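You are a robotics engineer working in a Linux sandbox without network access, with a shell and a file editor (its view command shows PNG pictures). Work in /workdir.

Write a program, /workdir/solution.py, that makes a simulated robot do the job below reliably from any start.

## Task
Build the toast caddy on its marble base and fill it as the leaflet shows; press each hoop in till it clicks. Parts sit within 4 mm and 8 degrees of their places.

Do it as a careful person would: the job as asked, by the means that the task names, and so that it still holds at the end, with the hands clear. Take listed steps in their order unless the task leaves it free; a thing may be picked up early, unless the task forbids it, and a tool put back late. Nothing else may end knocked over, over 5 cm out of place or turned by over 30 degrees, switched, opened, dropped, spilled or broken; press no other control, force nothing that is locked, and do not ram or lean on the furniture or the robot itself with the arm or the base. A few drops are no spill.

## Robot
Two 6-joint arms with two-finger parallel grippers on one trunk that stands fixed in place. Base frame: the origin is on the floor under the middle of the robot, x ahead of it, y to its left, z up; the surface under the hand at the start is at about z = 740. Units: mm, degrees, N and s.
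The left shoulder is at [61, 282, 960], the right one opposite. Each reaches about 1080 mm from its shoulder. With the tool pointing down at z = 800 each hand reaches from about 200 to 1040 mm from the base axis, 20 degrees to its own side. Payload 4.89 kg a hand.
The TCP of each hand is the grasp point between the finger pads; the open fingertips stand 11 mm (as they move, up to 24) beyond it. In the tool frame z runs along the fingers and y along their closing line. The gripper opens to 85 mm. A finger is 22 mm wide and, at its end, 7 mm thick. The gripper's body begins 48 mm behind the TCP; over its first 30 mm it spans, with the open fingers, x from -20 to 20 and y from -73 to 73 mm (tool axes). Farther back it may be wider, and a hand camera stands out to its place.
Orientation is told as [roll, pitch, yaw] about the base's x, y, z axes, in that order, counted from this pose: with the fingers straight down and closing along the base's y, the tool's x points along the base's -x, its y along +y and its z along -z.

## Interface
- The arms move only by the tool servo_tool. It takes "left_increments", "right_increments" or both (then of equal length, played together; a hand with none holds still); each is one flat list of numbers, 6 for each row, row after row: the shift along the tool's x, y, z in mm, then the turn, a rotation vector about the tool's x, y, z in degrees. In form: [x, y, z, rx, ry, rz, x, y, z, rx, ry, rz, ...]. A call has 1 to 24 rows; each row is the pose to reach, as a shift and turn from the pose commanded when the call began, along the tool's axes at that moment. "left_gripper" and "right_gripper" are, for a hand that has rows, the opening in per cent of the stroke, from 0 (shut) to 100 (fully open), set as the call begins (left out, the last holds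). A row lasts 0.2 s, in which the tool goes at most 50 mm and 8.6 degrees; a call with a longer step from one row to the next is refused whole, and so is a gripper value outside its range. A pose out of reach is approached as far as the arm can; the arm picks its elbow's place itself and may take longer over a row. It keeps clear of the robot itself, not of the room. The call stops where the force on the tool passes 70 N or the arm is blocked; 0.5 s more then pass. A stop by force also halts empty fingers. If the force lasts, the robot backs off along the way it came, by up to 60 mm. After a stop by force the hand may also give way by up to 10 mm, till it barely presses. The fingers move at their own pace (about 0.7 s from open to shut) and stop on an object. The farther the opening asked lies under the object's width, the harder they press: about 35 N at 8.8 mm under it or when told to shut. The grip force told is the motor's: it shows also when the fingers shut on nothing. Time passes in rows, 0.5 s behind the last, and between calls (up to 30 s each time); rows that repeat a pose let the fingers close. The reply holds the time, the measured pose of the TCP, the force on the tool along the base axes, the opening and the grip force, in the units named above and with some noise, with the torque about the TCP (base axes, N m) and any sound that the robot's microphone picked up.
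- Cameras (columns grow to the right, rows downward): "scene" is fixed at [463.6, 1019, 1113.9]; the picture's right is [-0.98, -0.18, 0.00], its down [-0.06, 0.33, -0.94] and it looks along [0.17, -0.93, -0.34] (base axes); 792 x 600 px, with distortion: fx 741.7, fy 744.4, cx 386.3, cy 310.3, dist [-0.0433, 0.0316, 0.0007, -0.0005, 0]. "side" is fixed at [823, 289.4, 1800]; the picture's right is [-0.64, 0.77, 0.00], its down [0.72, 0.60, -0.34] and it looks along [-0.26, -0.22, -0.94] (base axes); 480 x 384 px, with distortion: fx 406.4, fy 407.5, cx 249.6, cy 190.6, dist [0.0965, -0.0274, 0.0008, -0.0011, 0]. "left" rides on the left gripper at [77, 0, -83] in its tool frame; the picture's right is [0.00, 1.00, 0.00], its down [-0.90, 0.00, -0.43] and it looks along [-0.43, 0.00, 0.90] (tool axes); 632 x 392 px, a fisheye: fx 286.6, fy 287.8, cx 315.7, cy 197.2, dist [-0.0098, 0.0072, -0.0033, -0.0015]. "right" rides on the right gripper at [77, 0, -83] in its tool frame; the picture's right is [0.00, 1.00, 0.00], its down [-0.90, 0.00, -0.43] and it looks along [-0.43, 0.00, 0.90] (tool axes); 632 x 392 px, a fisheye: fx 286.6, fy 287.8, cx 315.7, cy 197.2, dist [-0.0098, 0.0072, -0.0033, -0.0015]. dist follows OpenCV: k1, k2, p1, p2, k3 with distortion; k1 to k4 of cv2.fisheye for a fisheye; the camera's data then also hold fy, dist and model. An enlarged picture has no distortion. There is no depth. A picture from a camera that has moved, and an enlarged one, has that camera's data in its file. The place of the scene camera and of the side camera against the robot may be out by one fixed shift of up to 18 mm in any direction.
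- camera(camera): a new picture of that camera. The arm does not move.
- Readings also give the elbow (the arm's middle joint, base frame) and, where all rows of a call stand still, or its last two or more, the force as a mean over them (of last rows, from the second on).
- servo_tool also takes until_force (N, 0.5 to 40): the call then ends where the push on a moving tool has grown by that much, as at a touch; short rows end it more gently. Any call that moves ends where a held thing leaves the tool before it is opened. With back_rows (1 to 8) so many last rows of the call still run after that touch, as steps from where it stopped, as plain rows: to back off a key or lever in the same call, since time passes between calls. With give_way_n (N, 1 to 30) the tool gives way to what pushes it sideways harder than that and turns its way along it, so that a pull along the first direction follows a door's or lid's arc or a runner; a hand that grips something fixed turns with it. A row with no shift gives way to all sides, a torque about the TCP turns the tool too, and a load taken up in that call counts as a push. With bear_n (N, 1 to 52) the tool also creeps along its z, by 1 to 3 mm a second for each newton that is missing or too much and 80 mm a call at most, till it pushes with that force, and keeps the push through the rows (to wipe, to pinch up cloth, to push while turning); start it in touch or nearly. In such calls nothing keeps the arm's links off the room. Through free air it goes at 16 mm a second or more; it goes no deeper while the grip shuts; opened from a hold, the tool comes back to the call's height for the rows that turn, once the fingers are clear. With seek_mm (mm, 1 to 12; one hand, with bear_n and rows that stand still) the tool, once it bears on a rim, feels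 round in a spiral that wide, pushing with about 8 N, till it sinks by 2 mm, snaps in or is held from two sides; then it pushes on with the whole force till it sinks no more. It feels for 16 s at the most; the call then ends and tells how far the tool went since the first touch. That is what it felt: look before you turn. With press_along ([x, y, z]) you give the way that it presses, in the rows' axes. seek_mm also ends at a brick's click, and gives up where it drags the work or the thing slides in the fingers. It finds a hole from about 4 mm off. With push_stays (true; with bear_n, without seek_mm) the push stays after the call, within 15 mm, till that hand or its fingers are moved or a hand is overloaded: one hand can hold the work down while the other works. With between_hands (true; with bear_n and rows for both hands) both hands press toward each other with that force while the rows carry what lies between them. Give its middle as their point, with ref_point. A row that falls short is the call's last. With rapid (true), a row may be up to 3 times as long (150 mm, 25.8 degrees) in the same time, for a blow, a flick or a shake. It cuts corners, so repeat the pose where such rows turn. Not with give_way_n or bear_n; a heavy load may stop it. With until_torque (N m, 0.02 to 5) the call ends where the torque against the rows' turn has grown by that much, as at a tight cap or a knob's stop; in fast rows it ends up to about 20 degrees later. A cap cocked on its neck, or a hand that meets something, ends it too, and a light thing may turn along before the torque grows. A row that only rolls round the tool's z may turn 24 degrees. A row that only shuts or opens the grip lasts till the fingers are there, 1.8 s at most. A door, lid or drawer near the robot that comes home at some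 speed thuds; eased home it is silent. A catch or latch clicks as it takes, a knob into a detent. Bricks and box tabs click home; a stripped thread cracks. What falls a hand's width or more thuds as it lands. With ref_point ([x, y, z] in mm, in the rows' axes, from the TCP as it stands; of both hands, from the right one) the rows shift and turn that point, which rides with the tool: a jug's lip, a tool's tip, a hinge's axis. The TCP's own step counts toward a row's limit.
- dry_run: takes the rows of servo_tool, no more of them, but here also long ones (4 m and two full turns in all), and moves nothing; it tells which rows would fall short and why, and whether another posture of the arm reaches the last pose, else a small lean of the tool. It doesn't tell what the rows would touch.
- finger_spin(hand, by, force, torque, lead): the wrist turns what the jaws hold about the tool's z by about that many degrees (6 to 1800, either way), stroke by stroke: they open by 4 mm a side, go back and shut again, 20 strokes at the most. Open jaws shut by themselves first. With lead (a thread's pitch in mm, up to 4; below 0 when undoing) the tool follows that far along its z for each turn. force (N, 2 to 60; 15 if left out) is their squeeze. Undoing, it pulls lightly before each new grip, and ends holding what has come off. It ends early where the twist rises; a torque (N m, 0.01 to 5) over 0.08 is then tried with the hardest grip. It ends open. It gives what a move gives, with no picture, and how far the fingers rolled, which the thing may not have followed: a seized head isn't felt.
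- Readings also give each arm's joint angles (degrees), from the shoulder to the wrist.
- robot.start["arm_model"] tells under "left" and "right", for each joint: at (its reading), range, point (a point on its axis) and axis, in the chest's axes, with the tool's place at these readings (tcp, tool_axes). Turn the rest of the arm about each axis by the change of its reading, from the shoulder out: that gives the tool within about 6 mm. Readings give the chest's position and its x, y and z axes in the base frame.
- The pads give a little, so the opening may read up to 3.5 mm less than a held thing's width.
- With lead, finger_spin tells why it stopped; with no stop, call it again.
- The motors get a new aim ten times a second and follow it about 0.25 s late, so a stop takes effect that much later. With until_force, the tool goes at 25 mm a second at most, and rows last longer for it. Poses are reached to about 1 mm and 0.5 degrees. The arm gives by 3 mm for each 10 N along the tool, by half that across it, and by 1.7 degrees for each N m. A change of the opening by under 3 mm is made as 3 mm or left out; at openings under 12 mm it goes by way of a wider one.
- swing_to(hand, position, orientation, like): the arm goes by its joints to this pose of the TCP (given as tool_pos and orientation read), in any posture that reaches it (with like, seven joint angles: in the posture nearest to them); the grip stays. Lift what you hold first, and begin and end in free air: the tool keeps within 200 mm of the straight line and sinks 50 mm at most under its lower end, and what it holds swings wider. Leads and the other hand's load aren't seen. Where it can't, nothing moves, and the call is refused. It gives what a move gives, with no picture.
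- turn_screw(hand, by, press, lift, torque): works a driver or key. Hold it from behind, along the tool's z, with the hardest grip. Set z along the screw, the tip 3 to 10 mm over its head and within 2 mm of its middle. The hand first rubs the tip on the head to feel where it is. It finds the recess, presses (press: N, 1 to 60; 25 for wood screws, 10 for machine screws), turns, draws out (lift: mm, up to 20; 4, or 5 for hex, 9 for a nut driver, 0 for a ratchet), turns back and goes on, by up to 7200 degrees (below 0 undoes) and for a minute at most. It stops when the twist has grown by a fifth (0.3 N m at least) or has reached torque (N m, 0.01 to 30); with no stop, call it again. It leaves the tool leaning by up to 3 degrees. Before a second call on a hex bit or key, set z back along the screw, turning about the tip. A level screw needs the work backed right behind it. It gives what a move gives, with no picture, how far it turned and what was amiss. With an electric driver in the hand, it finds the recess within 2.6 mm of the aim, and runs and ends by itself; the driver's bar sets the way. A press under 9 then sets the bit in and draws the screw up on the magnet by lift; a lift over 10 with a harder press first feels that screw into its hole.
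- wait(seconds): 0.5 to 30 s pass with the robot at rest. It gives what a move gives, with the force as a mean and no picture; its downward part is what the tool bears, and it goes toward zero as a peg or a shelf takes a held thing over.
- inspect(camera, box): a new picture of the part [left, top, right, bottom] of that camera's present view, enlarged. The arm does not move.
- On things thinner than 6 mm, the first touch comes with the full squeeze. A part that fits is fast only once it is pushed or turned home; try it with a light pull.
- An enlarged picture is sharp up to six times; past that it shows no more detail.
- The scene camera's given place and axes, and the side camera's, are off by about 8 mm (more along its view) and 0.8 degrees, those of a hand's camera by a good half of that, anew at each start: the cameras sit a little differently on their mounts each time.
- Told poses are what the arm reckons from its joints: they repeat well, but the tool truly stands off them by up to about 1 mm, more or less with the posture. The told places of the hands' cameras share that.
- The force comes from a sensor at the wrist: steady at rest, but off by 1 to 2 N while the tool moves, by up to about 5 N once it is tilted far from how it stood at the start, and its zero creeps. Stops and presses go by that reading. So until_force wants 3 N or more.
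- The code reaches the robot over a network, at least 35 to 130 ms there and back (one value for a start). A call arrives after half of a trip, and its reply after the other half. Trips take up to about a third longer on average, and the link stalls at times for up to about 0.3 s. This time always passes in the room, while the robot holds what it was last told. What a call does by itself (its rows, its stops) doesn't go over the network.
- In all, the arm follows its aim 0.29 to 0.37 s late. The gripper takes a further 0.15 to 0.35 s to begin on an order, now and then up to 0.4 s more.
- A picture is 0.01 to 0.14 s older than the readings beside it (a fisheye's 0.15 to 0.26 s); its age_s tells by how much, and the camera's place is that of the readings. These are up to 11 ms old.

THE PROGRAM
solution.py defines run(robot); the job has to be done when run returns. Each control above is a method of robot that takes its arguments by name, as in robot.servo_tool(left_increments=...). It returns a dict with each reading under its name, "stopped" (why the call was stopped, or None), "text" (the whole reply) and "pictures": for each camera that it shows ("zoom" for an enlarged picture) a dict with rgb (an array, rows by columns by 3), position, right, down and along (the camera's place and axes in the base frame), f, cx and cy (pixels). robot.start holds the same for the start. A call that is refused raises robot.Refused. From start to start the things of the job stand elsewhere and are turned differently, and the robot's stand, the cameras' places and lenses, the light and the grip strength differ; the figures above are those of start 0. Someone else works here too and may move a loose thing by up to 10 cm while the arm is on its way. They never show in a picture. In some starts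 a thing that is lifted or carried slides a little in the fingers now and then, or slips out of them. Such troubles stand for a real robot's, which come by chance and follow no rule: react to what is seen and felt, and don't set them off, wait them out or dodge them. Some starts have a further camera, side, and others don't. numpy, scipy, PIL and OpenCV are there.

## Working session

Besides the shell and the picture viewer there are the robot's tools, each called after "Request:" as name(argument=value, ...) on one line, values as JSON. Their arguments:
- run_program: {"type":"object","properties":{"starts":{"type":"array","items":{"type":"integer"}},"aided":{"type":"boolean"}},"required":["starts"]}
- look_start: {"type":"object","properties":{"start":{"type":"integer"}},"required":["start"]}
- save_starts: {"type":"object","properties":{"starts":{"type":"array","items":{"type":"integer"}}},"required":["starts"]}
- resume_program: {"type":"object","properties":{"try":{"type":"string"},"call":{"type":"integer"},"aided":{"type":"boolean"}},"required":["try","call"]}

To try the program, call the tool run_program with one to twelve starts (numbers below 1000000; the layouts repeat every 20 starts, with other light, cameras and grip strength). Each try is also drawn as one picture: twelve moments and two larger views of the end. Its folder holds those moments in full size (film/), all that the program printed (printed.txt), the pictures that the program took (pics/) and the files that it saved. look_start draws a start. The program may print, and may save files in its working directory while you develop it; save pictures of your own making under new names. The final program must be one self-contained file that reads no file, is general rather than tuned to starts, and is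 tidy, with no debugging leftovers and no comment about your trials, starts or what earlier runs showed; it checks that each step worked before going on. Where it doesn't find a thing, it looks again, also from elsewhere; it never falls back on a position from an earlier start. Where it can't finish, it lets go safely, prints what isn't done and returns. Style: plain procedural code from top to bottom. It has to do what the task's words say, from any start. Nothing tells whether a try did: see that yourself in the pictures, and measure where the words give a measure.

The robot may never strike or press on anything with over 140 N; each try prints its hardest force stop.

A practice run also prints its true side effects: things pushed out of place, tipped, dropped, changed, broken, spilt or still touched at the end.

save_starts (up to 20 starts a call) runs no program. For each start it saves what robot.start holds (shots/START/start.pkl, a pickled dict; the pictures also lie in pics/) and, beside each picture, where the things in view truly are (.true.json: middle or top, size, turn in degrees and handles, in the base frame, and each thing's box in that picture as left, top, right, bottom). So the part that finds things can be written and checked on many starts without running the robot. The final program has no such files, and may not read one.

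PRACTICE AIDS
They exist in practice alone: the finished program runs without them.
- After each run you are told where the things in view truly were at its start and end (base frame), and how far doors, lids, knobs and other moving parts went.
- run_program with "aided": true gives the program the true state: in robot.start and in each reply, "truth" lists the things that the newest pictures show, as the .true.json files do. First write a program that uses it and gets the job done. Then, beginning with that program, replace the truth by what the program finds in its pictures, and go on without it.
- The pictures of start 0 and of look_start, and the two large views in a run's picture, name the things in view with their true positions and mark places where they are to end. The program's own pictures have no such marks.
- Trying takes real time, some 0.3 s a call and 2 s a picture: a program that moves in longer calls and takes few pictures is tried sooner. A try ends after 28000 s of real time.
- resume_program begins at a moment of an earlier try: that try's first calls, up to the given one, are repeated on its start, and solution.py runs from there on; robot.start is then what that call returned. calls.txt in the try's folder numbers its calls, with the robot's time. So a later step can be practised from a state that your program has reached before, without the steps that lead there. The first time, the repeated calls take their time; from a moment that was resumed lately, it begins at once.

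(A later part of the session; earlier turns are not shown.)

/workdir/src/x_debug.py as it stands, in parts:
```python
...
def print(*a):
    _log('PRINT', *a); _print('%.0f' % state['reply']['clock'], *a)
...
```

Request:
run_program(starts=[200,201,202,203,204,205,206,207,208,209,210,211])

```text
start 200: the program ran to its end; ended at 480 s after 303 calls; force stops 0; side effects: none; picture: runs/037_start200/film.png
truly, at the start (base frame, mm): marble caddy base middle [670.0, 97.0, 751.0], turned -4.0 degrees; red jam pot middle [499.0, 416.0, 762.0], turned -93.0 degrees; blue butter pot middle [599.0, 571.0, 762.0], turned -144.0 degrees; toast triangle middle [675.0, -106.0, 788.0], turned 0.0 degrees; toast triangle middle [675.0, -172.0, 788.0], turned 0.0 degrees; toast triangle middle [675.0, -238.0, 788.0], turned 0.0 degrees; toast triangle middle [675.0, -304.0, 788.0], turned 0.0 degrees; copper hoop middle [634.0, 485.0, 783.0], turned 0.0 degrees; copper hoop middle [634.0, 435.0, 783.0], turned 0.0 degrees; copper hoop middle [634.0, 385.0, 783.0], turned 0.0 degrees; copper hoop middle [634.0, 335.0, 783.0], turned 0.0 degrees; copper hoop middle [634.0, 285.0, 783.0], turned 0.0 degrees; blue cooling board middle [694.0, -205.0, 759.0], turned -90.0 degrees; napkin middle [676.0, -470.0, 763.0], its own corners [[683.0, -485.0, 741.0], [739.0, -551.0, 745.0], [752.0, -479.0, 771.0], [557.0, -383.0, 743.0]], 23% lying open; black parts board middle [694.0, 385.0, 752.0], turned -90.0 degrees
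truly, at the end (base frame, mm): marble caddy base middle [669.0, 97.0, 751.0], turned -4.0 degrees; red jam pot middle [664.0, 14.0, 768.0], turned 58.0 degrees; blue butter pot middle [676.0, 179.0, 768.0], turned 118.0 degrees; toast triangle middle [672.0, 133.0, 800.0], turned -5.0 degrees; toast triangle middle [671.0, 109.0, 800.0], turned -5.0 degrees; toast triangle middle [668.0, 86.0, 800.0], turned -4.0 degrees; toast triangle middle [666.0, 62.0, 800.0], turned -5.0 degrees; copper hoop middle [666.0, 49.0, 779.0], turned -4.0 degrees; copper hoop middle [668.0, 73.0, 779.0], turned -4.0 degrees; copper hoop middle [669.0, 97.0, 779.0], turned -5.0 degrees; copper hoop middle [671.0, 120.0, 779.0], turned -4.0 degrees; copper hoop middle [673.0, 144.0, 779.0], turned -4.0 degrees; napkin middle [676.0, -470.0, 763.0], its own corners [[683.0, -485.0, 741.0], [739.0, -551.0, 745.0], [752.0, -479.0, 771.0], [557.0, -383.0, 743.0]], 23% lying open; black parts board middle [694.0, 385.0, 752.0], turned -90.0 degrees
The caddy is built and filled.

start 201: the program ran to its end; ended at 504 s after 312 calls; force stops 0; side effects: none; picture: runs/037_start201/film.png
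truly, at the start (base frame, mm): marble caddy base middle [654.0, -17.0, 751.0], turned 2.0 degrees; red jam pot middle [776.0, 102.0, 762.0], turned 2.0 degrees; blue butter pot middle [775.0, 313.0, 772.0], turned 8.0 degrees; toast triangle middle [674.0, -207.0, 788.0], turned 0.0 degrees; toast triangle middle [674.0, -273.0, 788.0], turned 0.0 degrees; toast triangle middle [674.0, -339.0, 788.0], turned 0.0 degrees; toast triangle middle [674.0, -405.0, 788.0], turned 0.0 degrees; copper hoop middle [623.0, 396.0, 783.0], turned 1.0 degrees; copper hoop middle [625.0, 346.0, 783.0], turned 1.0 degrees; copper hoop middle [626.0, 296.0, 783.0], turned 1.0 degrees; copper hoop middle [627.0, 246.0, 783.0], turned 1.0 degrees; copper hoop middle [628.0, 196.0, 783.0], turned 1.0 degrees; blue cooling board middle [693.0, -306.0, 759.0], turned -90.0 degrees; black parts board middle [686.0, 297.0, 752.0], turned -89.0 degrees; napkin middle [676.0, -570.0, 763.0], its own corners [[683.0, -585.0, 741.0], [739.0, -651.0, 745.0], [752.0, -579.0, 771.0], [557.0, -483.0, 743.0]], 23% lying open; leaflet middle [954.0, -4.0, 873.0], turned -90.0 degrees
truly, at the end (base frame, mm): marble caddy base middle [653.0, -17.0, 751.0], turned 2.0 degrees; red jam pot middle [656.0, -100.0, 768.0], turned -30.0 degrees; blue butter pot middle [650.0, 65.0, 768.0], turned -79.0 degrees; toast triangle middle [651.0, 20.0, 800.0], turned 3.0 degrees; toast triangle middle [652.0, -4.0, 800.0], turned 2.0 degrees; toast triangle middle [653.0, -30.0, 800.0], turned 2.0 degrees; toast triangle middle [654.0, -52.0, 800.0], turned 2.0 degrees; copper hoop middle [655.0, -65.0, 779.0], turned 2.0 degrees; copper hoop middle [654.0, -41.0, 779.0], turned 2.0 degrees; copper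 hoop middle [653.0, -17.0, 779.0], turned 2.0 degrees; copper hoop middle [652.0, 7.0, 779.0], turned 1.0 degrees; copper hoop middle [651.0, 31.0, 779.0], turned 2.0 degrees; napkin middle [676.0, -570.0, 763.0], its own corners [[683.0, -585.0, 741.0], [739.0, -651.0, 745.0], [752.0, -579.0, 771.0], [557.0, -483.0, 743.0]], 23% lying open; black parts board middle [686.0, 297.0, 752.0], turned -89.0 degrees; blue cooling board middle [693.0, -306.0, 759.0], turned -90.0 degrees
The caddy is built and filled.

start 202: the program ran to its end; ended at 484 s after 304 calls; force stops 0; side effects: none; picture: runs/037_start202/film.png
truly, at the start (base frame, mm): marble caddy base middle [586.0, -71.0, 751.0], turned 2.0 degrees; red jam pot middle [539.0, 416.0, 767.0], turned -171.0 degrees; blue butter pot middle [687.0, 360.0, 772.0], turned 22.0 degrees; toast triangle middle [575.0, -256.0, 788.0], turned 0.0 degrees; toast triangle middle [575.0, -322.0, 788.0], turned 0.0 degrees; toast triangle middle [575.0, -388.0, 788.0], turned 0.0 degrees; toast triangle middle [575.0, -454.0, 788.0], turned 0.0 degrees; copper hoop middle [531.0, 349.0, 783.0], turned -3.0 degrees; copper hoop middle [529.0, 299.0, 783.0], turned -3.0 degrees; copper hoop middle [526.0, 249.0, 783.0], turned -3.0 degrees; copper hoop middle [523.0, 199.0, 783.0], turned -3.0 degrees; copper hoop middle [520.0, 149.0, 783.0], turned -3.0 degrees; blue cooling board middle [594.0, -355.0, 759.0], turned -90.0 degrees; black parts board middle [586.0, 246.0, 752.0], turned -93.0 degrees; leaflet middle [858.0, -53.0, 873.0], turned -90.0 degrees; napkin middle [576.0, -620.0, 763.0], its own corners [[583.0, -635.0, 741.0], [639.0, -701.0, 745.0], [652.0, -629.0, 771.0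], [457.0, -533.0, 743.0]], 23% lying open
truly, at the end (base frame, mm): marble caddy base middle [585.0, -72.0, 751.0], turned 2.0 degrees; red jam pot middle [587.0, -155.0, 768.0], turned -78.0 degrees; blue butter pot middle [583.0, 11.0, 768.0], turned -62.0 degrees; toast triangle middle [584.0, -35.0, 800.0], turned 1.0 degrees; toast triangle middle [584.0, -59.0, 800.0], turned 1.0 degrees; toast triangle middle [585.0, -83.0, 800.0], turned 1.0 degrees; toast triangle middle [586.0, -107.0, 800.0], turned 1.0 degrees; copper hoop middle [586.0, -120.0, 779.0], turned 2.0 degrees; copper hoop middle [586.0, -96.0, 779.0], turned 1.0 degrees; copper hoop middle [585.0, -72.0, 779.0], turned 2.0 degrees; copper hoop middle [585.0, -48.0, 779.0], turned 2.0 degrees; copper hoop middle [584.0, -24.0, 779.0], turned 1.0 degrees; napkin middle [576.0, -620.0, 763.0], its own corners [[583.0, -635.0, 741.0], [639.0, -701.0, 745.0], [652.0, -629.0, 771.0], [457.0, -533.0, 743.0]], 23% lying open; blue cooling board middle [594.0, -355.0, 759.0], turned -90.0 degrees; black parts board middle [586.0, 246.0, 752.0], turned -93.0 degrees
The caddy is built and filled.

start 203: the program ran to its end; ended at 515 s after 324 calls; force stops 0; side effects: none; picture: runs/037_start203/film.png
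truly, at the start (base frame, mm): marble caddy base middle [568.0, 26.0, 751.0], turned 0.0 degrees; red jam pot middle [675.0, 174.0, 767.0], turned -171.0 degrees; blue butter pot middle [640.0, 259.0, 772.0], turned 98.0 degrees; toast triangle middle [575.0, -156.0, 788.0], turned 0.0 degrees; toast triangle middle [575.0, -222.0, 788.0], turned 0.0 degrees; toast triangle middle [575.0, -288.0, 788.0], turned 0.0 degrees; toast triangle middle [575.0, -354.0, 788.0], turned 0.0 degrees; copper hoop middle [530.0, 445.0, 783.0], turned 0.0 degrees; copper hoop middle [530.0, 395.0, 783.0], turned 0.0 degrees; copper hoop middle [530.0, 345.0, 783.0], turned 0.0 degrees; copper hoop middle [530.0, 295.0, 783.0], turned 0.0 degrees; copper hoop middle [530.0, 245.0, 783.0], turned 0.0 degrees; blue cooling board middle [594.0, -255.0, 759.0], turned -90.0 degrees; black parts board middle [590.0, 345.0, 752.0], turned -90.0 degrees; napkin middle [577.0, -520.0, 763.0], its own corners [[583.0, -535.0, 741.0], [640.0, -601.0, 745.0], [652.0, -529.0, 771.0], [457.0, -433.0, 743.0]], 23% lying open; leaflet middle [860.0, 25.0, 873.0], turned -90.0 degrees
truly, at the end (base frame, mm): marble caddy base middle [568.0, 26.0, 751.0], turned 0.0 degrees; red jam pot middle [568.0, -57.0, 768.0], turned -81.0 degrees; blue butter pot middle [569.0, 108.0, 768.0], turned 10.0 degrees; toast triangle middle [568.0, 62.0, 800.0], turned -1.0 degrees; toast triangle middle [568.0, 38.0, 800.0], turned -1.0 degrees; toast triangle middle [569.0, 14.0, 800.0], turned -1.0 degrees; toast triangle middle [567.0, -9.0, 800.0], turned -1.0 degrees; copper hoop middle [568.0, -22.0, 779.0], turned -1.0 degrees; copper hoop middle [568.0, 2.0, 779.0], turned 0.0 degrees; copper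 hoop middle [568.0, 26.0, 779.0], turned 0.0 degrees; copper hoop middle [569.0, 50.0, 779.0], turned 0.0 degrees; copper hoop middle [569.0, 74.0, 779.0], turned 0.0 degrees; napkin middle [577.0, -520.0, 763.0], its own corners [[583.0, -535.0, 741.0], [640.0, -601.0, 745.0], [652.0, -529.0, 771.0], [457.0, -433.0, 743.0]], 23% lying open; black parts board middle [590.0, 346.0, 752.0], turned -90.0 degrees; blue cooling board middle [594.0, -255.0, 759.0], turned -90.0 degrees
hoop 3: the hoop slipped out of the fingers
The caddy is built and filled.

start 204: the program ran to its end; ended at 510 s after 317 calls; force stops 0; side effects: none; picture: runs/037_start204/film.png
truly, at the start (base frame, mm): marble caddy base middle [645.0, -5.0, 751.0], turned 11.0 degrees; red jam pot middle [501.0, 173.0, 762.0], turned 91.0 degrees; blue butter pot middle [529.0, 256.0, 768.0], turned 83.0 degrees; toast triangle middle [665.0, -202.0, 788.0], turned -3.0 degrees; toast triangle middle [661.0, -268.0, 788.0], turned -3.0 degrees; toast triangle middle [657.0, -334.0, 788.0], turned -3.0 degrees; toast triangle middle [653.0, -399.0, 788.0], turned -3.0 degrees; copper hoop middle [634.0, 385.0, 783.0], turned 0.0 degrees; copper hoop middle [634.0, 335.0, 783.0], turned 0.0 degrees; copper hoop middle [634.0, 285.0, 783.0], turned 0.0 degrees; copper hoop middle [634.0, 235.0, 783.0], turned 0.0 degrees; copper hoop middle [634.0, 185.0, 783.0], turned 0.0 degrees; blue cooling board middle [678.0, -302.0, 759.0], turned -93.0 degrees; black parts board middle [694.0, 285.0, 752.0], turned -90.0 degrees; napkin middle [677.0, -570.0, 763.0], its own corners [[683.0, -585.0, 741.0], [740.0, -651.0, 745.0], [752.0, -579.0, 771.0], [557.0, -483.0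, 743.0]], 23% lying open
truly, at the end (base frame, mm): marble caddy base middle [645.0, -5.0, 751.0], turned 11.0 degrees; red jam pot middle [661.0, -86.0, 768.0], turned -179.0 degrees; blue butter pot middle [630.0, 78.0, 768.0], turned -2.0 degrees; toast triangle middle [638.0, 29.0, 800.0], turned 10.0 degrees; toast triangle middle [642.0, 7.0, 800.0], turned 11.0 degrees; toast triangle middle [646.0, -16.0, 800.0], turned 11.0 degrees; toast triangle middle [651.0, -40.0, 800.0], turned 10.0 degrees; copper hoop middle [654.0, -52.0, 779.0], turned 10.0 degrees; copper hoop middle [649.0, -28.0, 779.0], turned 10.0 degrees; copper hoop middle [645.0, -5.0, 779.0], turned 10.0 degrees; copper hoop middle [640.0, 19.0, 779.0], turned 10.0 degrees; copper hoop middle [636.0, 42.0, 779.0], turned 10.0 degrees; napkin middle [677.0, -570.0, 763.0], its own corners [[683.0, -585.0, 741.0], [740.0, -651.0, 745.0], [752.0, -579.0, 771.0], [557.0, -483.0, 743.0]], 23% lying open; blue cooling board middle [678.0, -302.0, 759.0], turned -93.0 degrees; black parts board middle [694.0, 285.0, 752.0], turned -90.0 degrees
The caddy is built and filled.

start 205: the program ran to its end; ended at 472 s after 307 calls; force stops 0; side effects: none; picture: runs/037_start205/film.png
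truly, at the start (base frame, mm): marble caddy base middle [648.0, -54.0, 751.0], turned -2.0 degrees; red jam pot middle [533.0, -30.0, 762.0], turned 81.0 degrees; blue butter pot middle [603.0, 404.0, 767.0], turned 153.0 degrees; toast triangle middle [610.0, -249.0, 788.0], turned -4.0 degrees; toast triangle middle [605.0, -315.0, 788.0], turned -4.0 degrees; toast triangle middle [600.0, -380.0, 788.0], turned -4.0 degrees; toast triangle middle [596.0, -446.0, 788.0], turned -4.0 degrees; copper hoop middle [584.0, 335.0, 783.0], turned 0.0 degrees; copper hoop middle [584.0, 285.0, 783.0], turned 0.0 degrees; copper hoop middle [584.0, 235.0, 783.0], turned 0.0 degrees; copper hoop middle [584.0, 185.0, 783.0], turned 0.0 degrees; copper hoop middle [584.0, 135.0, 783.0], turned 0.0 degrees; blue cooling board middle [622.0, -349.0, 759.0], turned -94.0 degrees; napkin middle [627.0, -620.0, 763.0], its own corners [[633.0, -635.0, 741.0], [690.0, -701.0, 745.0], [702.0, -629.0, 771.0], [507.0, -533.0, 743.0]], 23% lying open; black parts board middle [644.0, 235.0, 752.0], turned -90.0 degrees; leaflet middle [915.0, -33.0, 873.0], turned -88.0 degrees
truly, at the end (base frame, mm): marble caddy base middle [648.0, -54.0, 751.0], turned -2.0 degrees; red jam pot middle [645.0, -138.0, 768.0], turned 169.0 degrees; blue butter pot middle [650.0, 28.0, 768.0], turned 62.0 degrees; toast triangle middle [649.0, -18.0, 800.0], turned -2.0 degrees; toast triangle middle [646.0, -41.0, 800.0], turned -2.0 degrees; toast triangle middle [645.0, -66.0, 800.0], turned -2.0 degrees; toast triangle middle [645.0, -89.0, 800.0], turned -2.0 degrees; copper hoop middle [646.0, -102.0, 779.0], turned -2.0 degrees; copper hoop middle [647.0, -78.0, 779.0], turned -2.0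 degrees; copper hoop middle [648.0, -54.0, 779.0], turned -2.0 degrees; copper hoop middle [648.0, -31.0, 779.0], turned -3.0 degrees; copper hoop middle [649.0, -7.0, 779.0], turned -3.0 degrees; napkin middle [627.0, -620.0, 763.0], its own corners [[633.0, -635.0, 741.0], [690.0, -701.0, 745.0], [702.0, -629.0, 771.0], [507.0, -533.0, 743.0]], 23% lying open; blue cooling board middle [622.0, -349.0, 759.0], turned -94.0 degrees; black parts board middle [644.0, 235.0, 752.0], turned -90.0 degrees
The caddy is built and filled.

start 206: the program ran to its end; ended at 482 s after 296 calls; force stops 0; side effects: none; picture: runs/037_start206/film.png
truly, at the start (base frame, mm): marble caddy base middle [644.0, -2.0, 751.0], turned 7.0 degrees; red jam pot middle [697.0, 245.0, 772.0], turned 61.0 degrees; blue butter pot middle [705.0, 413.0, 772.0], turned 84.0 degrees; toast triangle middle [596.0, -202.0, 788.0], turned 4.0 degrees; toast triangle middle [601.0, -268.0, 788.0], turned 4.0 degrees; toast triangle middle [606.0, -334.0, 788.0], turned 4.0 degrees; toast triangle middle [611.0, -399.0, 788.0], turned 4.0 degrees; copper hoop middle [584.0, 385.0, 783.0], turned 0.0 degrees; copper hoop middle [584.0, 335.0, 783.0], turned 0.0 degrees; copper hoop middle [584.0, 285.0, 783.0], turned 0.0 degrees; copper hoop middle [584.0, 235.0, 783.0], turned 0.0 degrees; copper hoop middle [584.0, 185.0, 783.0], turned 0.0 degrees; napkin middle [626.0, -570.0, 763.0], its own corners [[633.0, -585.0, 741.0], [689.0, -651.0, 745.0], [702.0, -579.0, 771.0], [507.0, -483.0, 743.0]], 23% lying open; black parts board middle [644.0, 285.0, 752.0], turned -90.0 degrees; blue cooling board middle [623.0, -299.0, 759.0], turned -86.0 degrees
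truly, at the end (base frame, mm): marble caddy base middle [643.0, -2.0, 751.0], turned 7.0 degrees; red jam pot middle [654.0, -85.0, 768.0], turned 158.0 degrees; blue butter pot middle [634.0, 81.0, 768.0], turned 5.0 degrees; toast triangle middle [629.0, 33.0, 800.0], turned 6.0 degrees; toast triangle middle [641.0, 10.0, 800.0], turned 7.0 degrees; toast triangle middle [644.0, -13.0, 800.0], turned 7.0 degrees; toast triangle middle [646.0, -37.0, 800.0], turned 7.0 degrees; copper hoop middle [649.0, -50.0, 779.0], turned 6.0 degrees; copper hoop middle [646.0, -26.0, 779.0], turned 7.0 degrees; copper hoop middle [643.0, -2.0, 779.0], turned 7.0 degrees; copper hoop middle [640.0, 22.0, 779.0], turned 6.0 degrees; copper hoop middle [638.0, 46.0, 779.0], turned 7.0 degrees; napkin middle [626.0, -570.0, 763.0], its own corners [[633.0, -585.0, 741.0], [689.0, -651.0, 745.0], [702.0, -579.0, 771.0], [507.0, -483.0, 743.0]], 23% lying open; blue cooling board middle [623.0, -299.0, 759.0], turned -86.0 degrees; black parts board middle [644.0, 285.0, 752.0], turned -90.0 degrees
The caddy is built and filled.

start 207: the program ran to its end; ended at 461 s after 305 calls; force stops 0; side effects: none; picture: runs/037_start207/film.png
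truly, at the start (base frame, mm): marble caddy base middle [675.0, 37.0, 751.0], turned 8.0 degrees; red jam pot middle [720.0, 389.0, 772.0], turned 104.0 degrees; blue butter pot middle [600.0, 519.0, 762.0], turned -23.0 degrees; toast triangle middle [675.0, -156.0, 788.0], turned 0.0 degrees; toast triangle middle [675.0, -222.0, 788.0], turned 0.0 degrees; toast triangle middle [675.0, -288.0, 788.0], turned 0.0 degrees; toast triangle middle [675.0, -354.0, 788.0], turned 0.0 degrees; copper hoop middle [634.0, 435.0, 783.0], turned 0.0 degrees; copper hoop middle [634.0, 385.0, 783.0], turned 0.0 degrees; copper hoop middle [634.0, 335.0, 783.0], turned 0.0 degrees; copper hoop middle [634.0, 285.0, 783.0], turned 0.0 degrees; copper hoop middle [634.0, 235.0, 783.0], turned 0.0 degrees; blue cooling board middle [694.0, -255.0, 759.0], turned -90.0 degrees; napkin middle [676.0, -520.0, 763.0], its own corners [[683.0, -535.0, 741.0], [739.0, -601.0, 745.0], [752.0, -529.0, 771.0], [557.0, -433.0, 743.0]], 23% lying open; black parts board middle [694.0, 335.0, 752.0], turned -90.0 degrees; leaflet middle [958.0, 23.0, 873.0], turned -87.0 degrees
truly, at the end (base frame, mm): marble caddy base middle [675.0, 37.0, 751.0], turned 8.0 degrees; red jam pot middle [687.0, -45.0, 768.0], turned -154.0 degrees; blue butter pot middle [663.0, 119.0, 768.0], turned -105.0 degrees; toast triangle middle [670.0, 73.0, 800.0], turned 9.0 degrees; toast triangle middle [673.0, 49.0, 800.0], turned 9.0 degrees; toast triangle middle [677.0, 26.0, 800.0], turned 9.0 degrees; toast triangle middle [680.0, 2.0, 800.0], turned 9.0 degrees; copper hoop middle [682.0, -10.0, 779.0], turned 8.0 degrees; copper hoop middle [679.0, 14.0, 779.0], turned 8.0 degrees; copper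 hoop middle [675.0, 37.0, 779.0], turned 8.0 degrees; copper hoop middle [672.0, 61.0, 779.0], turned 9.0 degrees; copper hoop middle [668.0, 85.0, 779.0], turned 8.0 degrees; napkin middle [676.0, -520.0, 763.0], its own corners [[683.0, -535.0, 741.0], [739.0, -601.0, 745.0], [752.0, -529.0, 771.0], [557.0, -433.0, 743.0]], 23% lying open; black parts board middle [694.0, 335.0, 752.0], turned -90.0 degrees; blue cooling board middle [694.0, -255.0, 759.0], turned -90.0 degrees
The caddy is built and filled.

start 208: the program ran to its end; ended at 474 s after 299 calls; force stops 0; side effects: none; picture: runs/037_start208/film.png
truly, at the start (base frame, mm): marble caddy base middle [578.0, 147.0, 751.0], turned -8.0 degrees; red jam pot middle [465.0, 259.0, 762.0], turned -28.0 degrees; blue butter pot middle [463.0, 535.0, 772.0], turned 177.0 degrees; toast triangle middle [560.0, -59.0, 788.0], turned 0.0 degrees; toast triangle middle [560.0, -125.0, 788.0], turned 0.0 degrees; toast triangle middle [559.0, -191.0, 788.0], turned 0.0 degrees; toast triangle middle [559.0, -257.0, 788.0], turned 0.0 degrees; copper hoop middle [534.0, 535.0, 783.0], turned 0.0 degrees; copper hoop middle [534.0, 485.0, 783.0], turned 0.0 degrees; copper hoop middle [534.0, 435.0, 783.0], turned 0.0 degrees; copper hoop middle [534.0, 385.0, 783.0], turned 0.0 degrees; copper hoop middle [534.0, 335.0, 783.0], turned 0.0 degrees; black parts board middle [594.0, 435.0, 752.0], turned -90.0 degrees; blue cooling board middle [579.0, -158.0, 759.0], turned -90.0 degrees; leaflet middle [856.0, 137.0, 873.0], turned -91.0 degrees; napkin middle [576.0, -420.0, 763.0], its own corners [[583.0, -435.0, 741.0], [639.0, -501.0, 745.0], [652.0, -429.0, 771.0],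 [457.0, -333.0, 743.0]], 23% lying open
truly, at the end (base frame, mm): marble caddy base middle [578.0, 147.0, 751.0], turned -8.0 degrees; red jam pot middle [566.0, 65.0, 768.0], turned 56.0 degrees; blue butter pot middle [588.0, 229.0, 768.0], turned 83.0 degrees; toast triangle middle [582.0, 183.0, 800.0], turned -8.0 degrees; toast triangle middle [578.0, 159.0, 800.0], turned -8.0 degrees; toast triangle middle [574.0, 136.0, 800.0], turned -8.0 degrees; toast triangle middle [571.0, 112.0, 800.0], turned -8.0 degrees; copper hoop middle [571.0, 99.0, 779.0], turned -8.0 degrees; copper hoop middle [574.0, 123.0, 779.0], turned -7.0 degrees; copper hoop middle [578.0, 147.0, 779.0], turned -8.0 degrees; copper hoop middle [581.0, 171.0, 779.0], turned -8.0 degrees; copper hoop middle [584.0, 194.0, 779.0], turned -7.0 degrees; napkin middle [576.0, -420.0, 763.0], its own corners [[583.0, -435.0, 741.0], [639.0, -501.0, 745.0], [652.0, -429.0, 771.0], [457.0, -333.0, 743.0]], 23% lying open; black parts board middle [594.0, 435.0, 752.0], turned -90.0 degrees
The caddy is built and filled.

start 209: the program ran to its end; ended at 507 s after 314 calls; force stops 0; side effects: none; picture: runs/037_start209/film.png
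truly, at the start (base frame, mm): marble caddy base middle [598.0, 51.0, 751.0], turned -18.0 degrees; red jam pot middle [759.0, 23.0, 762.0], turned 3.0 degrees; blue butter pot middle [446.0, 405.0, 762.0], turned -95.0 degrees; toast triangle middle [625.0, -156.0, 788.0], turned 0.0 degrees; toast triangle middle [625.0, -222.0, 788.0], turned 0.0 degrees; toast triangle middle [625.0, -288.0, 788.0], turned 0.0 degrees; toast triangle middle [625.0, -354.0, 788.0], turned 0.0 degrees; copper hoop middle [582.0, 465.0, 783.0], turned -2.0 degrees; copper hoop middle [580.0, 415.0, 783.0], turned -2.0 degrees; copper hoop middle [578.0, 365.0, 783.0], turned -2.0 degrees; copper hoop middle [576.0, 315.0, 783.0], turned -2.0 degrees; copper hoop middle [574.0, 265.0, 783.0], turned -2.0 degrees; blue cooling board middle [644.0, -255.0, 759.0], turned -90.0 degrees; black parts board middle [638.0, 363.0, 752.0], turned -92.0 degrees; napkin middle [626.0, -520.0, 763.0], its own corners [[633.0, -535.0, 741.0], [689.0, -601.0, 745.0], [702.0, -529.0, 771.0], [507.0, -433.0, 743.0]], 23% lying open; leaflet middle [900.0, 56.0, 873.0], turned -90.0 degrees
truly, at the end (base frame, mm): marble caddy base middle [597.0, 51.0, 751.0], turned -18.0 degrees; red jam pot middle [572.0, -28.0, 768.0], turned 74.0 degrees; blue butter pot middle [623.0, 130.0, 768.0], turned -118.0 degrees; toast triangle middle [608.0, 84.0, 800.0], turned -18.0 degrees; toast triangle middle [601.0, 62.0, 800.0], turned -18.0 degrees; toast triangle middle [593.0, 40.0, 800.0], turned -18.0 degrees; toast triangle middle [586.0, 18.0, 800.0], turned -18.0 degrees; copper hoop middle [582.0, 5.0, 779.0], turned -18.0 degrees; copper hoop middle [590.0, 28.0, 779.0], turned -18.0 degrees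; copper hoop middle [597.0, 51.0, 779.0], turned -18.0 degrees; copper hoop middle [605.0, 73.0, 779.0], turned -18.0 degrees; copper hoop middle [612.0, 96.0, 779.0], turned -18.0 degrees; napkin middle [626.0, -520.0, 763.0], its own corners [[633.0, -535.0, 741.0], [689.0, -601.0, 745.0], [702.0, -529.0, 771.0], [507.0, -433.0, 743.0]], 23% lying open; black parts board middle [638.0, 363.0, 752.0], turned -92.0 degrees; blue cooling board middle [644.0, -255.0, 759.0], turned -90.0 degrees
The caddy is built and filled.

start 210: the program ran to its end; ended at 519 s after 328 calls; force stops 0; side effects: none; picture: runs/037_start210/film.png
truly, at the start (base frame, mm): marble caddy base middle [718.0, 133.0, 751.0], turned -6.0 degrees; red jam pot middle [607.0, 172.0, 762.0], turned -102.0 degrees; blue butter pot middle [866.0, 533.0, 772.0], turned -25.0 degrees; toast triangle middle [725.0, -56.0, 788.0], turned 0.0 degrees; toast triangle middle [725.0, -122.0, 788.0], turned 0.0 degrees; toast triangle middle [725.0, -188.0, 788.0], turned 0.0 degrees; toast triangle middle [725.0, -254.0, 788.0], turned 0.0 degrees; copper hoop middle [667.0, 532.0, 783.0], turned 3.0 degrees; copper hoop middle [670.0, 482.0, 783.0], turned 3.0 degrees; copper hoop middle [673.0, 433.0, 783.0], turned 3.0 degrees; copper hoop middle [676.0, 383.0, 783.0], turned 3.0 degrees; copper hoop middle [679.0, 333.0, 783.0], turned 3.0 degrees; black parts board middle [733.0, 436.0, 752.0], turned -87.0 degrees; blue cooling board middle [744.0, -155.0, 759.0], turned -90.0 degrees; napkin middle [726.0, -420.0, 763.0], its own corners [[733.0, -435.0, 741.0], [789.0, -501.0, 745.0], [802.0, -429.0, 771.0], [607.0, -333.0, 743.0]], 23% lying open
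truly, at the end (base frame, mm): marble caddy base middle [717.0, 132.0, 751.0], turned -6.0 degrees; red jam pot middle [709.0, 49.0, 768.0], turned 8.0 degrees; blue butter pot middle [726.0, 215.0, 768.0], turned -118.0 degrees; toast triangle middle [721.0, 167.0, 800.0], turned -6.0 degrees; toast triangle middle [719.0, 144.0, 800.0], turned -6.0 degrees; toast triangle middle [716.0, 120.0, 800.0], turned -6.0 degrees; toast triangle middle [714.0, 97.0, 800.0], turned -6.0 degrees; copper hoop middle [712.0, 85.0, 779.0], turned -6.0 degrees; copper hoop middle [715.0, 109.0, 779.0], turned -7.0 degrees; copper hoop middle [717.0, 132.0, 779.0], turned -6.0 degrees; copper hoop middle [720.0, 156.0, 779.0], turned -7.0 degrees; copper hoop middle [722.0, 180.0, 779.0], turned -6.0 degrees; napkin middle [726.0, -420.0, 763.0], its own corners [[733.0, -435.0, 741.0], [789.0, -501.0, 745.0], [802.0, -429.0, 771.0], [607.0, -333.0, 743.0]], 23% lying open; black parts board middle [733.0, 436.0, 752.0], turned -86.0 degrees
hoop 4: the hoop slipped out of the fingers
jam pot: the pot slipped out of the fingers
The caddy is built and filled.

start 211: the program ran to its end; ended at 564 s after 359 calls; force stops 0; side effects: none; picture: runs/037_start211/film.png
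truly, at the start (base frame, mm): marble caddy base middle [694.0, 59.0, 751.0], turned 15.0 degrees; red jam pot middle [555.0, 106.0, 762.0], turned -89.0 degrees; blue butter pot middle [775.0, 452.0, 772.0], turned -146.0 degrees; toast triangle middle [657.0, -143.0, 788.0], turned -2.0 degrees; toast triangle middle [654.0, -209.0, 788.0], turned -2.0 degrees; toast triangle middle [651.0, -275.0, 788.0], turned -2.0 degrees; toast triangle middle [649.0, -341.0, 788.0], turned -2.0 degrees; copper hoop middle [625.0, 458.0, 783.0], turned -1.0 degrees; copper hoop middle [624.0, 408.0, 783.0], turned -1.0 degrees; copper hoop middle [623.0, 358.0, 783.0], turned -1.0 degrees; copper hoop middle [621.0, 308.0, 783.0], turned -1.0 degrees; copper hoop middle [620.0, 258.0, 783.0], turned -1.0 degrees; blue cooling board middle [672.0, -243.0, 759.0], turned -92.0 degrees; black parts board middle [683.0, 357.0, 752.0], turned -91.0 degrees; napkin middle [676.0, -520.0, 763.0], its own corners [[683.0, -535.0, 741.0], [739.0, -601.0, 745.0], [752.0, -529.0, 771.0], [557.0, -433.0, 743.0]], 23% lying open; leaflet middle [954.0, 15.0, 873.0], turned -90.0 degrees
truly, at the end (base frame, mm): marble caddy base middle [695.0, 59.0, 751.0], turned 15.0 degrees; red jam pot middle [716.0, -21.0, 768.0], turned 20.0 degrees; blue butter pot middle [674.0, 140.0, 768.0], turned 142.0 degrees; toast triangle middle [686.0, 94.0, 800.0], turned 15.0 degrees; toast triangle middle [692.0, 70.0, 800.0], turned 15.0 degrees; toast triangle middle [699.0, 47.0, 800.0], turned 16.0 degrees; toast triangle middle [705.0, 25.0, 800.0], turned 15.0 degrees; copper hoop middle [707.0, 13.0, 779.0], turned 15.0 degrees; copper hoop middle [701.0, 36.0, 779.0], turned -165.0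 degrees; copper hoop middle [695.0, 59.0, 779.0], turned 15.0 degrees; copper hoop middle [689.0, 82.0, 779.0], turned 15.0 degrees; copper hoop middle [682.0, 106.0, 779.0], turned 15.0 degrees; napkin middle [676.0, -520.0, 763.0], its own corners [[683.0, -535.0, 741.0], [739.0, -601.0, 745.0], [752.0, -529.0, 771.0], [557.0, -433.0, 743.0]], 23% lying open; black parts board middle [683.0, 357.0, 752.0], turned -91.0 degrees; blue cooling board middle [672.0, -243.0, 759.0], turned -92.0 degrees
hoop 4: the hoop slipped out of the fingers
hoop 4: the hoop does not go in
The caddy is built and filled.
```

```bash
cd /workdir && ls runs/037_start206 runs/037_start206/film; ls runs/037_start206/pics | tail -70; tail -90 runs/037_start206/calls.txt | cut -c1-220
```

```text
runs/037_start206:
calls.txt
film
film.png
pics
printed.txt
solution.py

runs/037_start206/film:
00_0s.png
01_27s.png
02_53s.png
03_78s.png
04_105s.png
05_132s.png
06_167s.png
07_208s.png
08_263s.png
09_326s.png
10_406s.png
11_482s.png
220_zoom.json
220_zoom.png
226_zoom.json
226_zoom.png
230_zoom.json
230_zoom.png
231_zoom.json
231_zoom.png
237_zoom.json
237_zoom.png
238_zoom.json
238_zoom.png
241_right.json
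241_right.png
244_zoom.json
244_zoom.png
248_zoom.json
248_zoom.png
253_zoom.json
253_zoom.png
257_zoom.json
257_zoom.png
258_zoom.json
258_zoom.png
264_zoom.json
264_zoom.png
265_zoom.json
265_zoom.png
267_zoom.json
267_zoom.png
272_zoom.json
272_zoom.png
277_zoom.json
277_zoom.png
280_zoom.json
280_zoom.png
281_zoom.json
281_zoom.png
288_zoom.json
288_zoom.png
289_zoom.json
289_zoom.png
291_zoom.json
291_zoom.png
295_zoom.json
295_zoom.png
300_zoom.json
300_zoom.png
304_zoom.json
304_zoom.png
305_zoom.json
305_zoom.png
311_zoom.json
311_zoom.png
312_zoom.json
312_zoom.png
314_zoom.json
314_zoom.png
318_zoom.json
318_zoom.png
324_zoom.json
324_zoom.png
327_zoom.json
327_zoom.png
328_zoom.json
328_zoom.png
334_zoom.json
334_zoom.png
335_zoom.json
335_zoom.png
207 345.5 s inspect
208 345.7 s dry_run
209 347.7 s servo_tool
210 351.4 s servo_tool
211 351.6 s inspect
212 353.0 s servo_tool
213 355.6 s servo_tool
214 357.3 s servo_tool
215 359.7 s servo_tool
216 359.9 s inspect
217 363.1 s servo_tool
218 364.6 s servo_tool
219 364.8 s inspect
220 365.0 s inspect
221 366.5 s servo_tool
222 371.1 s servo_tool
223 372.2 s servo_tool
224 373.6 s servo_tool
225 375.0 s servo_tool
226 375.1 s inspect
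227 375.3 s inspect
228 378.6 s servo_tool
229 378.7 s inspect
230 378.9 s dry_run
231 380.7 s servo_tool
232 384.5 s servo_tool
233 384.6 s inspect
234 386.1 s servo_tool
235 388.6 s servo_tool
236 390.5 s servo_tool
237 393.2 s servo_tool
238 393.4 s inspect
239 394.8 s servo_tool
240 396.4 s servo_tool
241 396.5 s inspect
242 396.7 s inspect
243 398.2 s servo_tool
244 402.8 s servo_tool
245 404.1 s servo_tool
246 405.5 s servo_tool
247 406.9 s servo_tool
248 407.1 s inspect
249 407.2 s inspect
250 410.3 s servo_tool
251 410.4 s inspect
252 410.7 s dry_run
253 412.5 s servo_tool
254 416.4 s servo_tool
255 416.6 s inspect
256 418.0 s servo_tool
257 420.6 s servo_tool
258 422.4 s servo_tool
259 425.3 s servo_tool
260 425.5 s inspect
261 426.9 s servo_tool
262 428.5 s servo_tool
263 428.6 s inspect
264 428.8 s inspect
265 430.5 s servo_tool
266 435.1 s servo_tool
267 436.4 s servo_tool
268 437.8 s servo_tool
269 439.2 s servo_tool
270 439.3 s inspect
271 439.5 s inspect
272 442.6 s servo_tool
273 442.8 s inspect
274 443.0 s dry_run
275 445.0 s servo_tool
276 449.0 s servo_tool
277 449.1 s inspect
278 450.8 s servo_tool
279 453.4 s servo_tool
280 455.1 s servo_tool
281 458.3 s servo_tool
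282 458.5 s inspect
283 459.9 s servo_tool
284 461.5 s servo_tool
285 461.6 s inspect
286 461.8 s inspect
287 463.2 s servo_tool
288 467.8 s servo_tool
289 469.2 s servo_tool
290 470.6 s servo_tool
291 472.0 s servo_tool
292 472.1 s inspect
293 472.3 s inspect
294 474.4 s servo_tool
295 477.6 s servo_tool
296 481.6 s servo_tool
```

View /workdir/runs/037_start206/film.png

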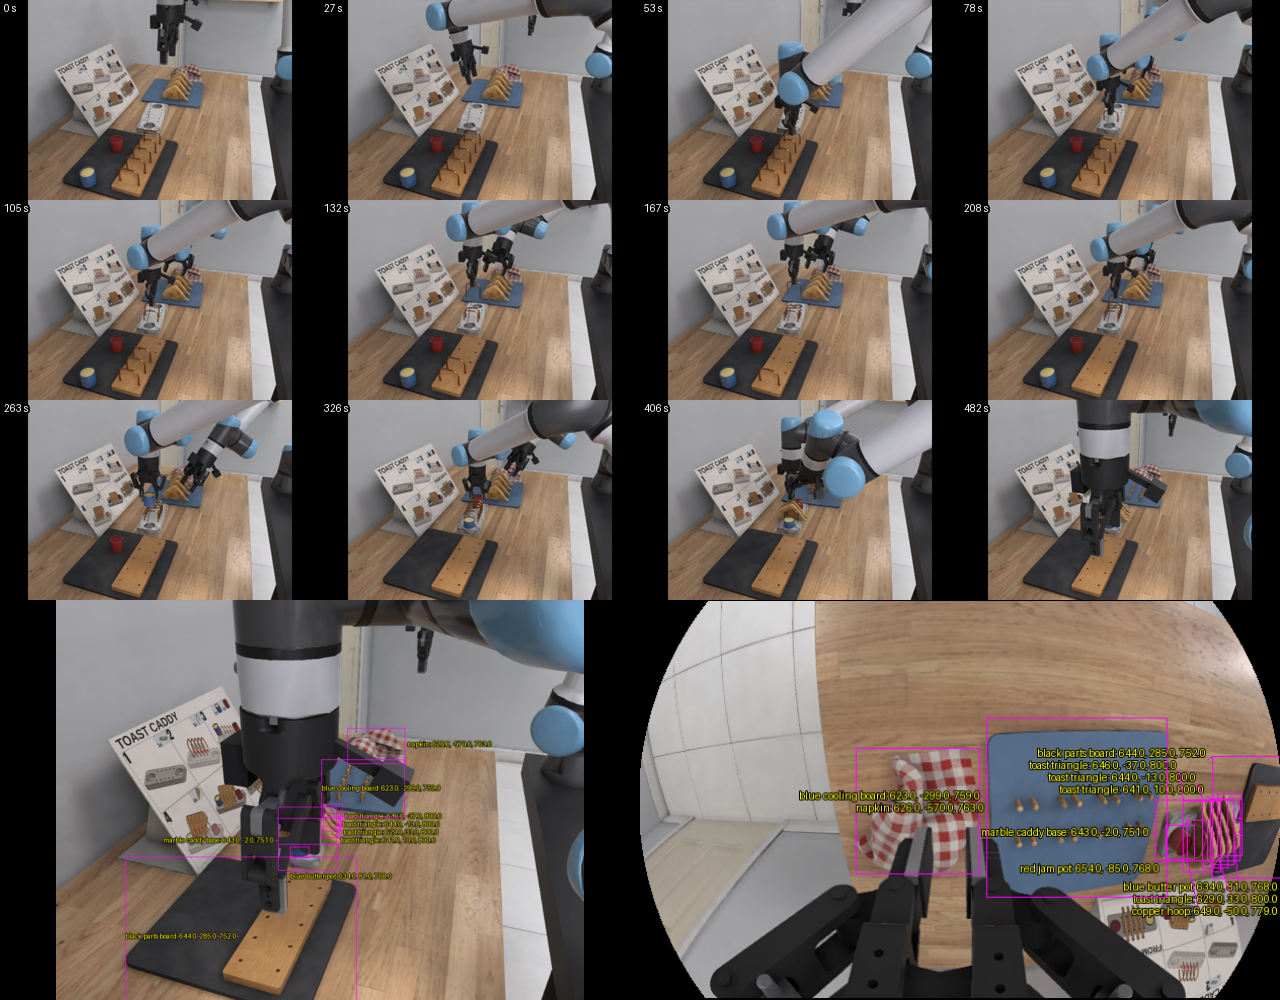

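```bash
cd /workdir && python3 - <<'E'
from PIL import Image, ImageDraw
import glob
fs=sorted(glob.glob('runs/037_start206/pics/*_zoom.png'))
fs=[f for f in fs if int(f.split('/')[-1][:3])>=244]
print(len(fs))
W=400;H=300
sel=fs[:14]+fs[-2:]
im=Image.new('RGB',(W*4,H*4))
for i,f in enumerate(sel):
    a=Image.open(f).convert('RGB'); a.thumbnail((W,H)); im.paste(a,(i%4*W,i//4*H)); ImageDraw.Draw(im).text((i%4*W+3,i//4*H+3),f.split('/')[-1],fill='yellow')
im.save('v/a.png')
E
```

```text
28
```

View /workdir/v/a.png

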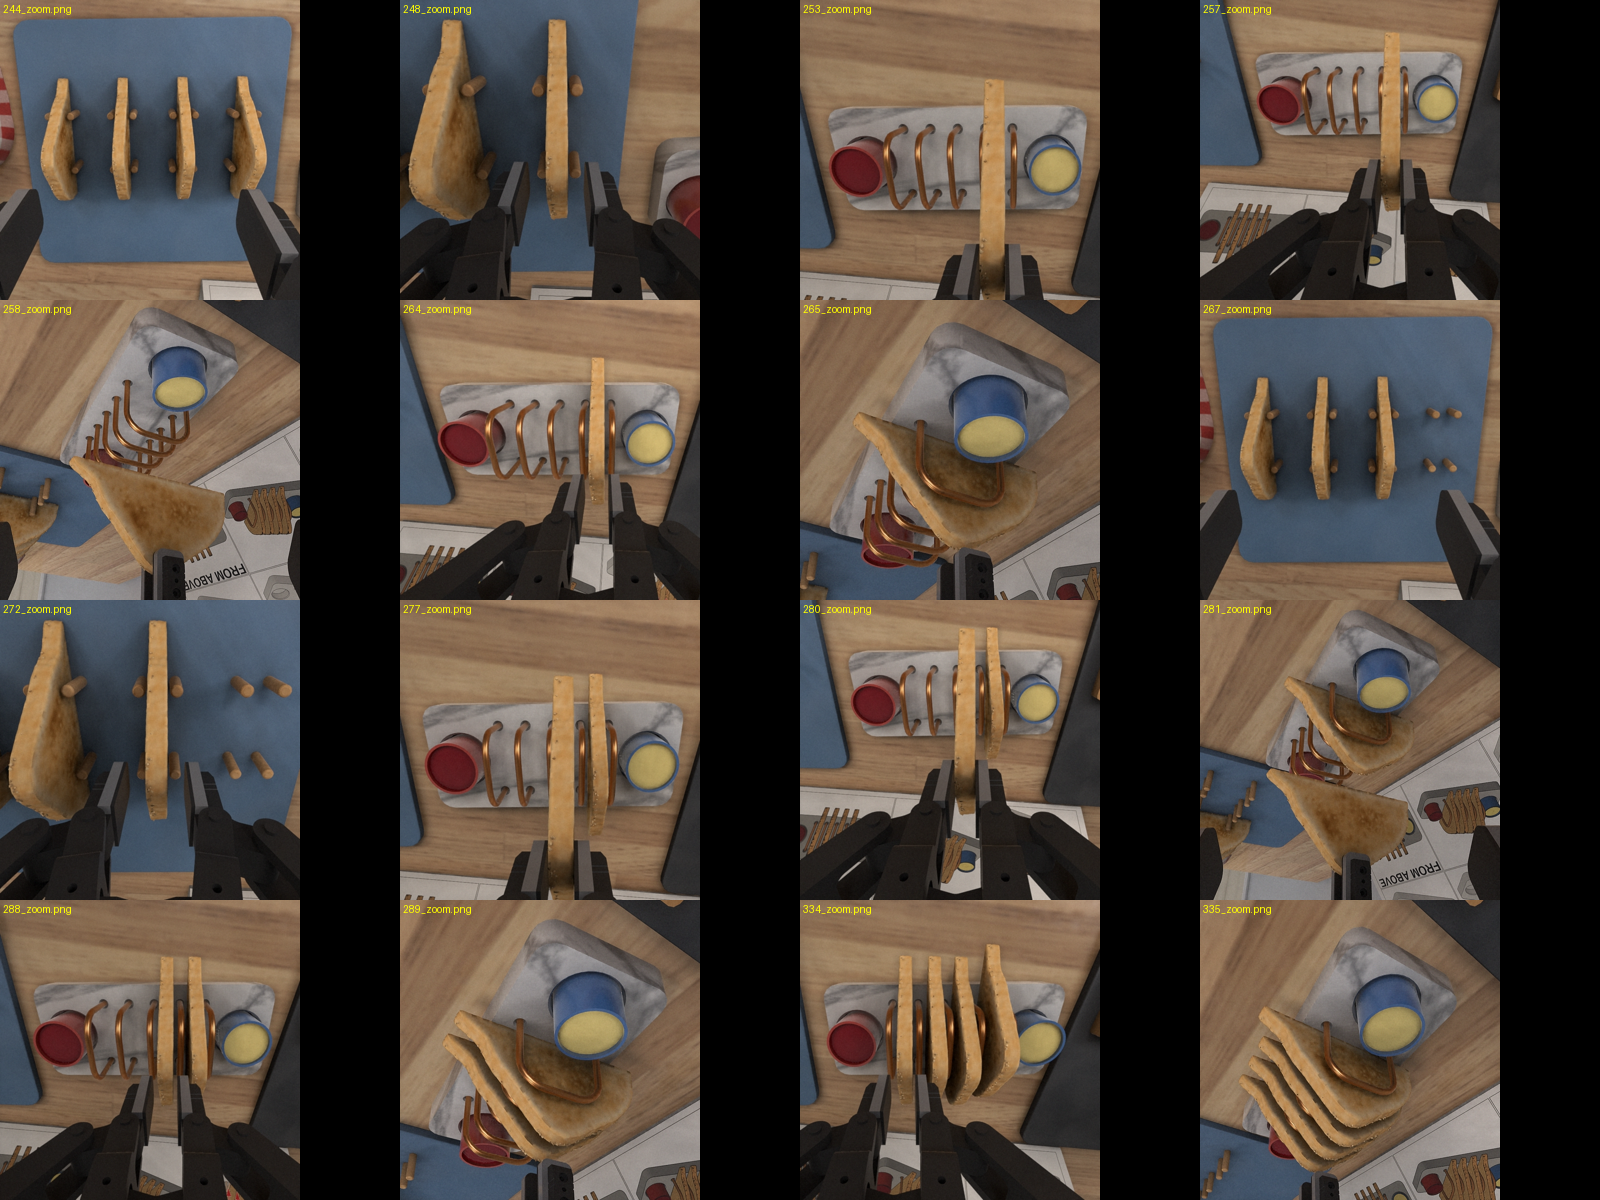

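```bash
cd /workdir && python3 - <<'E'
from PIL import Image, ImageDraw
W=400;H=400
sel=[288,300,304,311,324,327,334,289,305,312,328,335]
im=Image.new('RGB',(W*4,H*3))
for i,n in enumerate(sel):
    f=f'runs/037_start206/pics/{n}_zoom.png'
    a=Image.open(f).convert('RGB'); a.thumbnail((W,H)); im.paste(a,(i%4*W,i//4*H)); ImageDraw.Draw(im).text((i%4*W+3,i//4*H+3),f.split('/')[-1],fill='yellow')
im.save('v/a.png')
E
cat runs/037_start206/pics/300_zoom.json; cat src/x_debug.py
```

```text
{"position": [575.9, -21.6, 1017.0], "right": [-0.1113, 0.9938, -0.0023], "down": [0.8982, 0.1015, 0.4277], "along": [0.4253, 0.0456, -0.9039], "f": 613.8, "cx": 296.6, "cy": 443.9, "age_s": 0.216}

# ================================================================ DEBUG ONLY
import pickle, sys, traceback, time
_D = dict(log=None, views=[], fits=[], truth={}, lasttruth=[])
def _ps(p): return '%s %s' % (np.round(p[0], 1).tolist(), Rotation.from_matrix(p[1]).as_euler('xyz', degrees=True).round(1).tolist())
def _log(*a):
    _D['log'].write('%6.1f #%d ' % (state.get('reply', {}).get('clock', 0), _D.get('n', 0)) + ' '.join(str(x) for x in a) + '\n'); _D['log'].flush()
_print = print
def print(*a):
    _log('PRINT', *a); _print('%.0f' % state['reply']['clock'], *a)
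_command = command
def command(control, **k):
    r = _command(control, **k); _D['n'] = _D.get('n', 0) + 1
    if 'truth' in r: _D['lasttruth'] = r['truth']
    if control == 'servo_tool':
        for h in HANDS:
            if h + '_increments' in k:
                _log('  servo', h, len(k[h + '_increments']) // 6, {q: round(v, 1) for q, v in k.items() if 'incr' not in q and not isinstance(v, list)}, r[h + '_tool_pos'], r[h + '_orientation'], 'F', r[h + '_wrist_force'], 'w', r[h + '_width'], r[h + '_gripper_force'], (r['stopped'] or '')[:110], r.get('heard', ''), r['text'][:300].replace('\n', ' ') if 'short' in r['text'] else '')
    return r
_make_view = make_view
def make_view(hand, picture):
    v = _make_view(hand, picture); v['id'] = len(_D['views'])
    q = {k: x for k, x in v.items() if k not in ('image', 'rgb')}
    q.update(jpg=cv2.imencode('.jpg', v['rgb'], [cv2.IMWRITE_JPEG_QUALITY, 97, cv2.IMWRITE_JPEG_SAMPLING_FACTOR, cv2.IMWRITE_JPEG_SAMPLING_FACTOR_444])[1], truth=_D['lasttruth'], by=[f.name for f in traceback.extract_stack()[-6:-1]], clock=state['reply']['clock'], call=_D.get('n', 0))
    _D['views'].append(q); return v
_above = above
def above(outline, level):
    f = _above(outline, level); f.inner = (outline, level); return f
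def _oname(o):
    if hasattr(o, 'inner'): n, k = _oname(o.inner[0]); return n, dict(k, above=o.inner[1])
    if isinstance(o, partial): return o.func.__name__, {k: (v.__name__ if callable(v) else v) for k, v in o.keywords.items()}
    return o.__name__, {}
def _near(name, pose):
    key, off = {'hoop': ('hoop', 33.2), 'toast': ('toast', 38), 'pot': ('pot', 0), 'base': ('marble', -11)}.get(name.split('_')[0], (None, 0))
    c = placed(pose, (0, 0, off)); L = [t for t in _D['lasttruth'] if key and key in t['name']]
    if not L: return ''
    t = min(L, key=lambda t: np.linalg.norm(c - t['centre']))
    return 'ERR %s true yaw %s tilt %s' % ((c - t['centre']).round(1).tolist(), t.get('yaw'), t.get('tilt'))
_fit = fit
def fit(outline, pose, views, spread, pivot=(0, 0, 0), **k):
    p, s = _fit(outline, pose, views, spread, pivot, **k); by = traceback.extract_stack()[-2].name
    d = compose(inverse(pose), p); n = _oname(outline)
    _log('FIT%d' % len(_D['fits']), by, n[0], [v['id'] for v in views], 'sup %.2f' % s, _ps(p), 'delta', _ps(d), _near(n[0], p))
    _D['fits'].append(dict(by=by, outline=n, guess=pose, views=[(v['id'], v['tool']) for v in views], load=[v.get('load') for v in views], spread=spread, pivot=pivot, pose=p, support=s, hoops={q['slot'] for q in state['done'] if 'slot' in q}, mount=dict(state['mount']), clock=state['reply']['clock']))
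    return p, s
def _traced(f):
    def g(*a, **k):
        _log('>', f.__name__, [x['name'] if isinstance(x, dict) and 'name' in x else x for x in a if isinstance(x, (str, float, int)) or isinstance(x, dict) and 'name' in x]); return f(*a, **k)
    return g
for _n in 'calibrate_camera pick hand_over put_in line_up press_hoop pose_in_seat recover examine_pot examine_hoop find_base install set_down withdraw'.split():
    if _n in globals(): globals()[_n] = _traced(globals()[_n])
_choose = choose_grip
def choose_grip(part, poses):
    t0 = time.process_time(); r = _choose(part, poses); hand, pose, tool, opening = r
    others = [q for q in poses if np.linalg.norm(q[0] - pose[0]) > 1]
    _log('GRIP', len(poses), hand, _ps(pose), 'tool', tool[0].round(1), 'yaw/tilt', np.round(np.hstack(yaw_and_tilt(tool[1]))), 'open', opening, 'clear %.1f' % clearance(tool, opening, fingertip_reach(part['width']), surroundings(pose[0], others, [])), 'cpu %.1f' % (time.process_time() - t0))
    return r
_run = run
def run(robot):
    _D.update(log=open('log.txt', 'w'), views=[], fits=[], n=0, ends=[])
    t0, c0 = time.time(), time.process_time()
    try: _run(robot)
    except Exception:
        _log(traceback.format_exc()); _print(traceback.format_exc()[-900:])
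    finally:
        _log('END', 'real %.0f s cpu %.0f s' % (time.time() - t0, time.process_time() - c0)); pickle.dump(dict(views=_D['views'], fits=_D['fits'], ends=_D['ends'], state={k: v for k, v in state.items() if k in ('mount', 'balance', 'table', 'base', 'stand', 'rack', 'lens')}), open('log.pkl', 'wb'))
```

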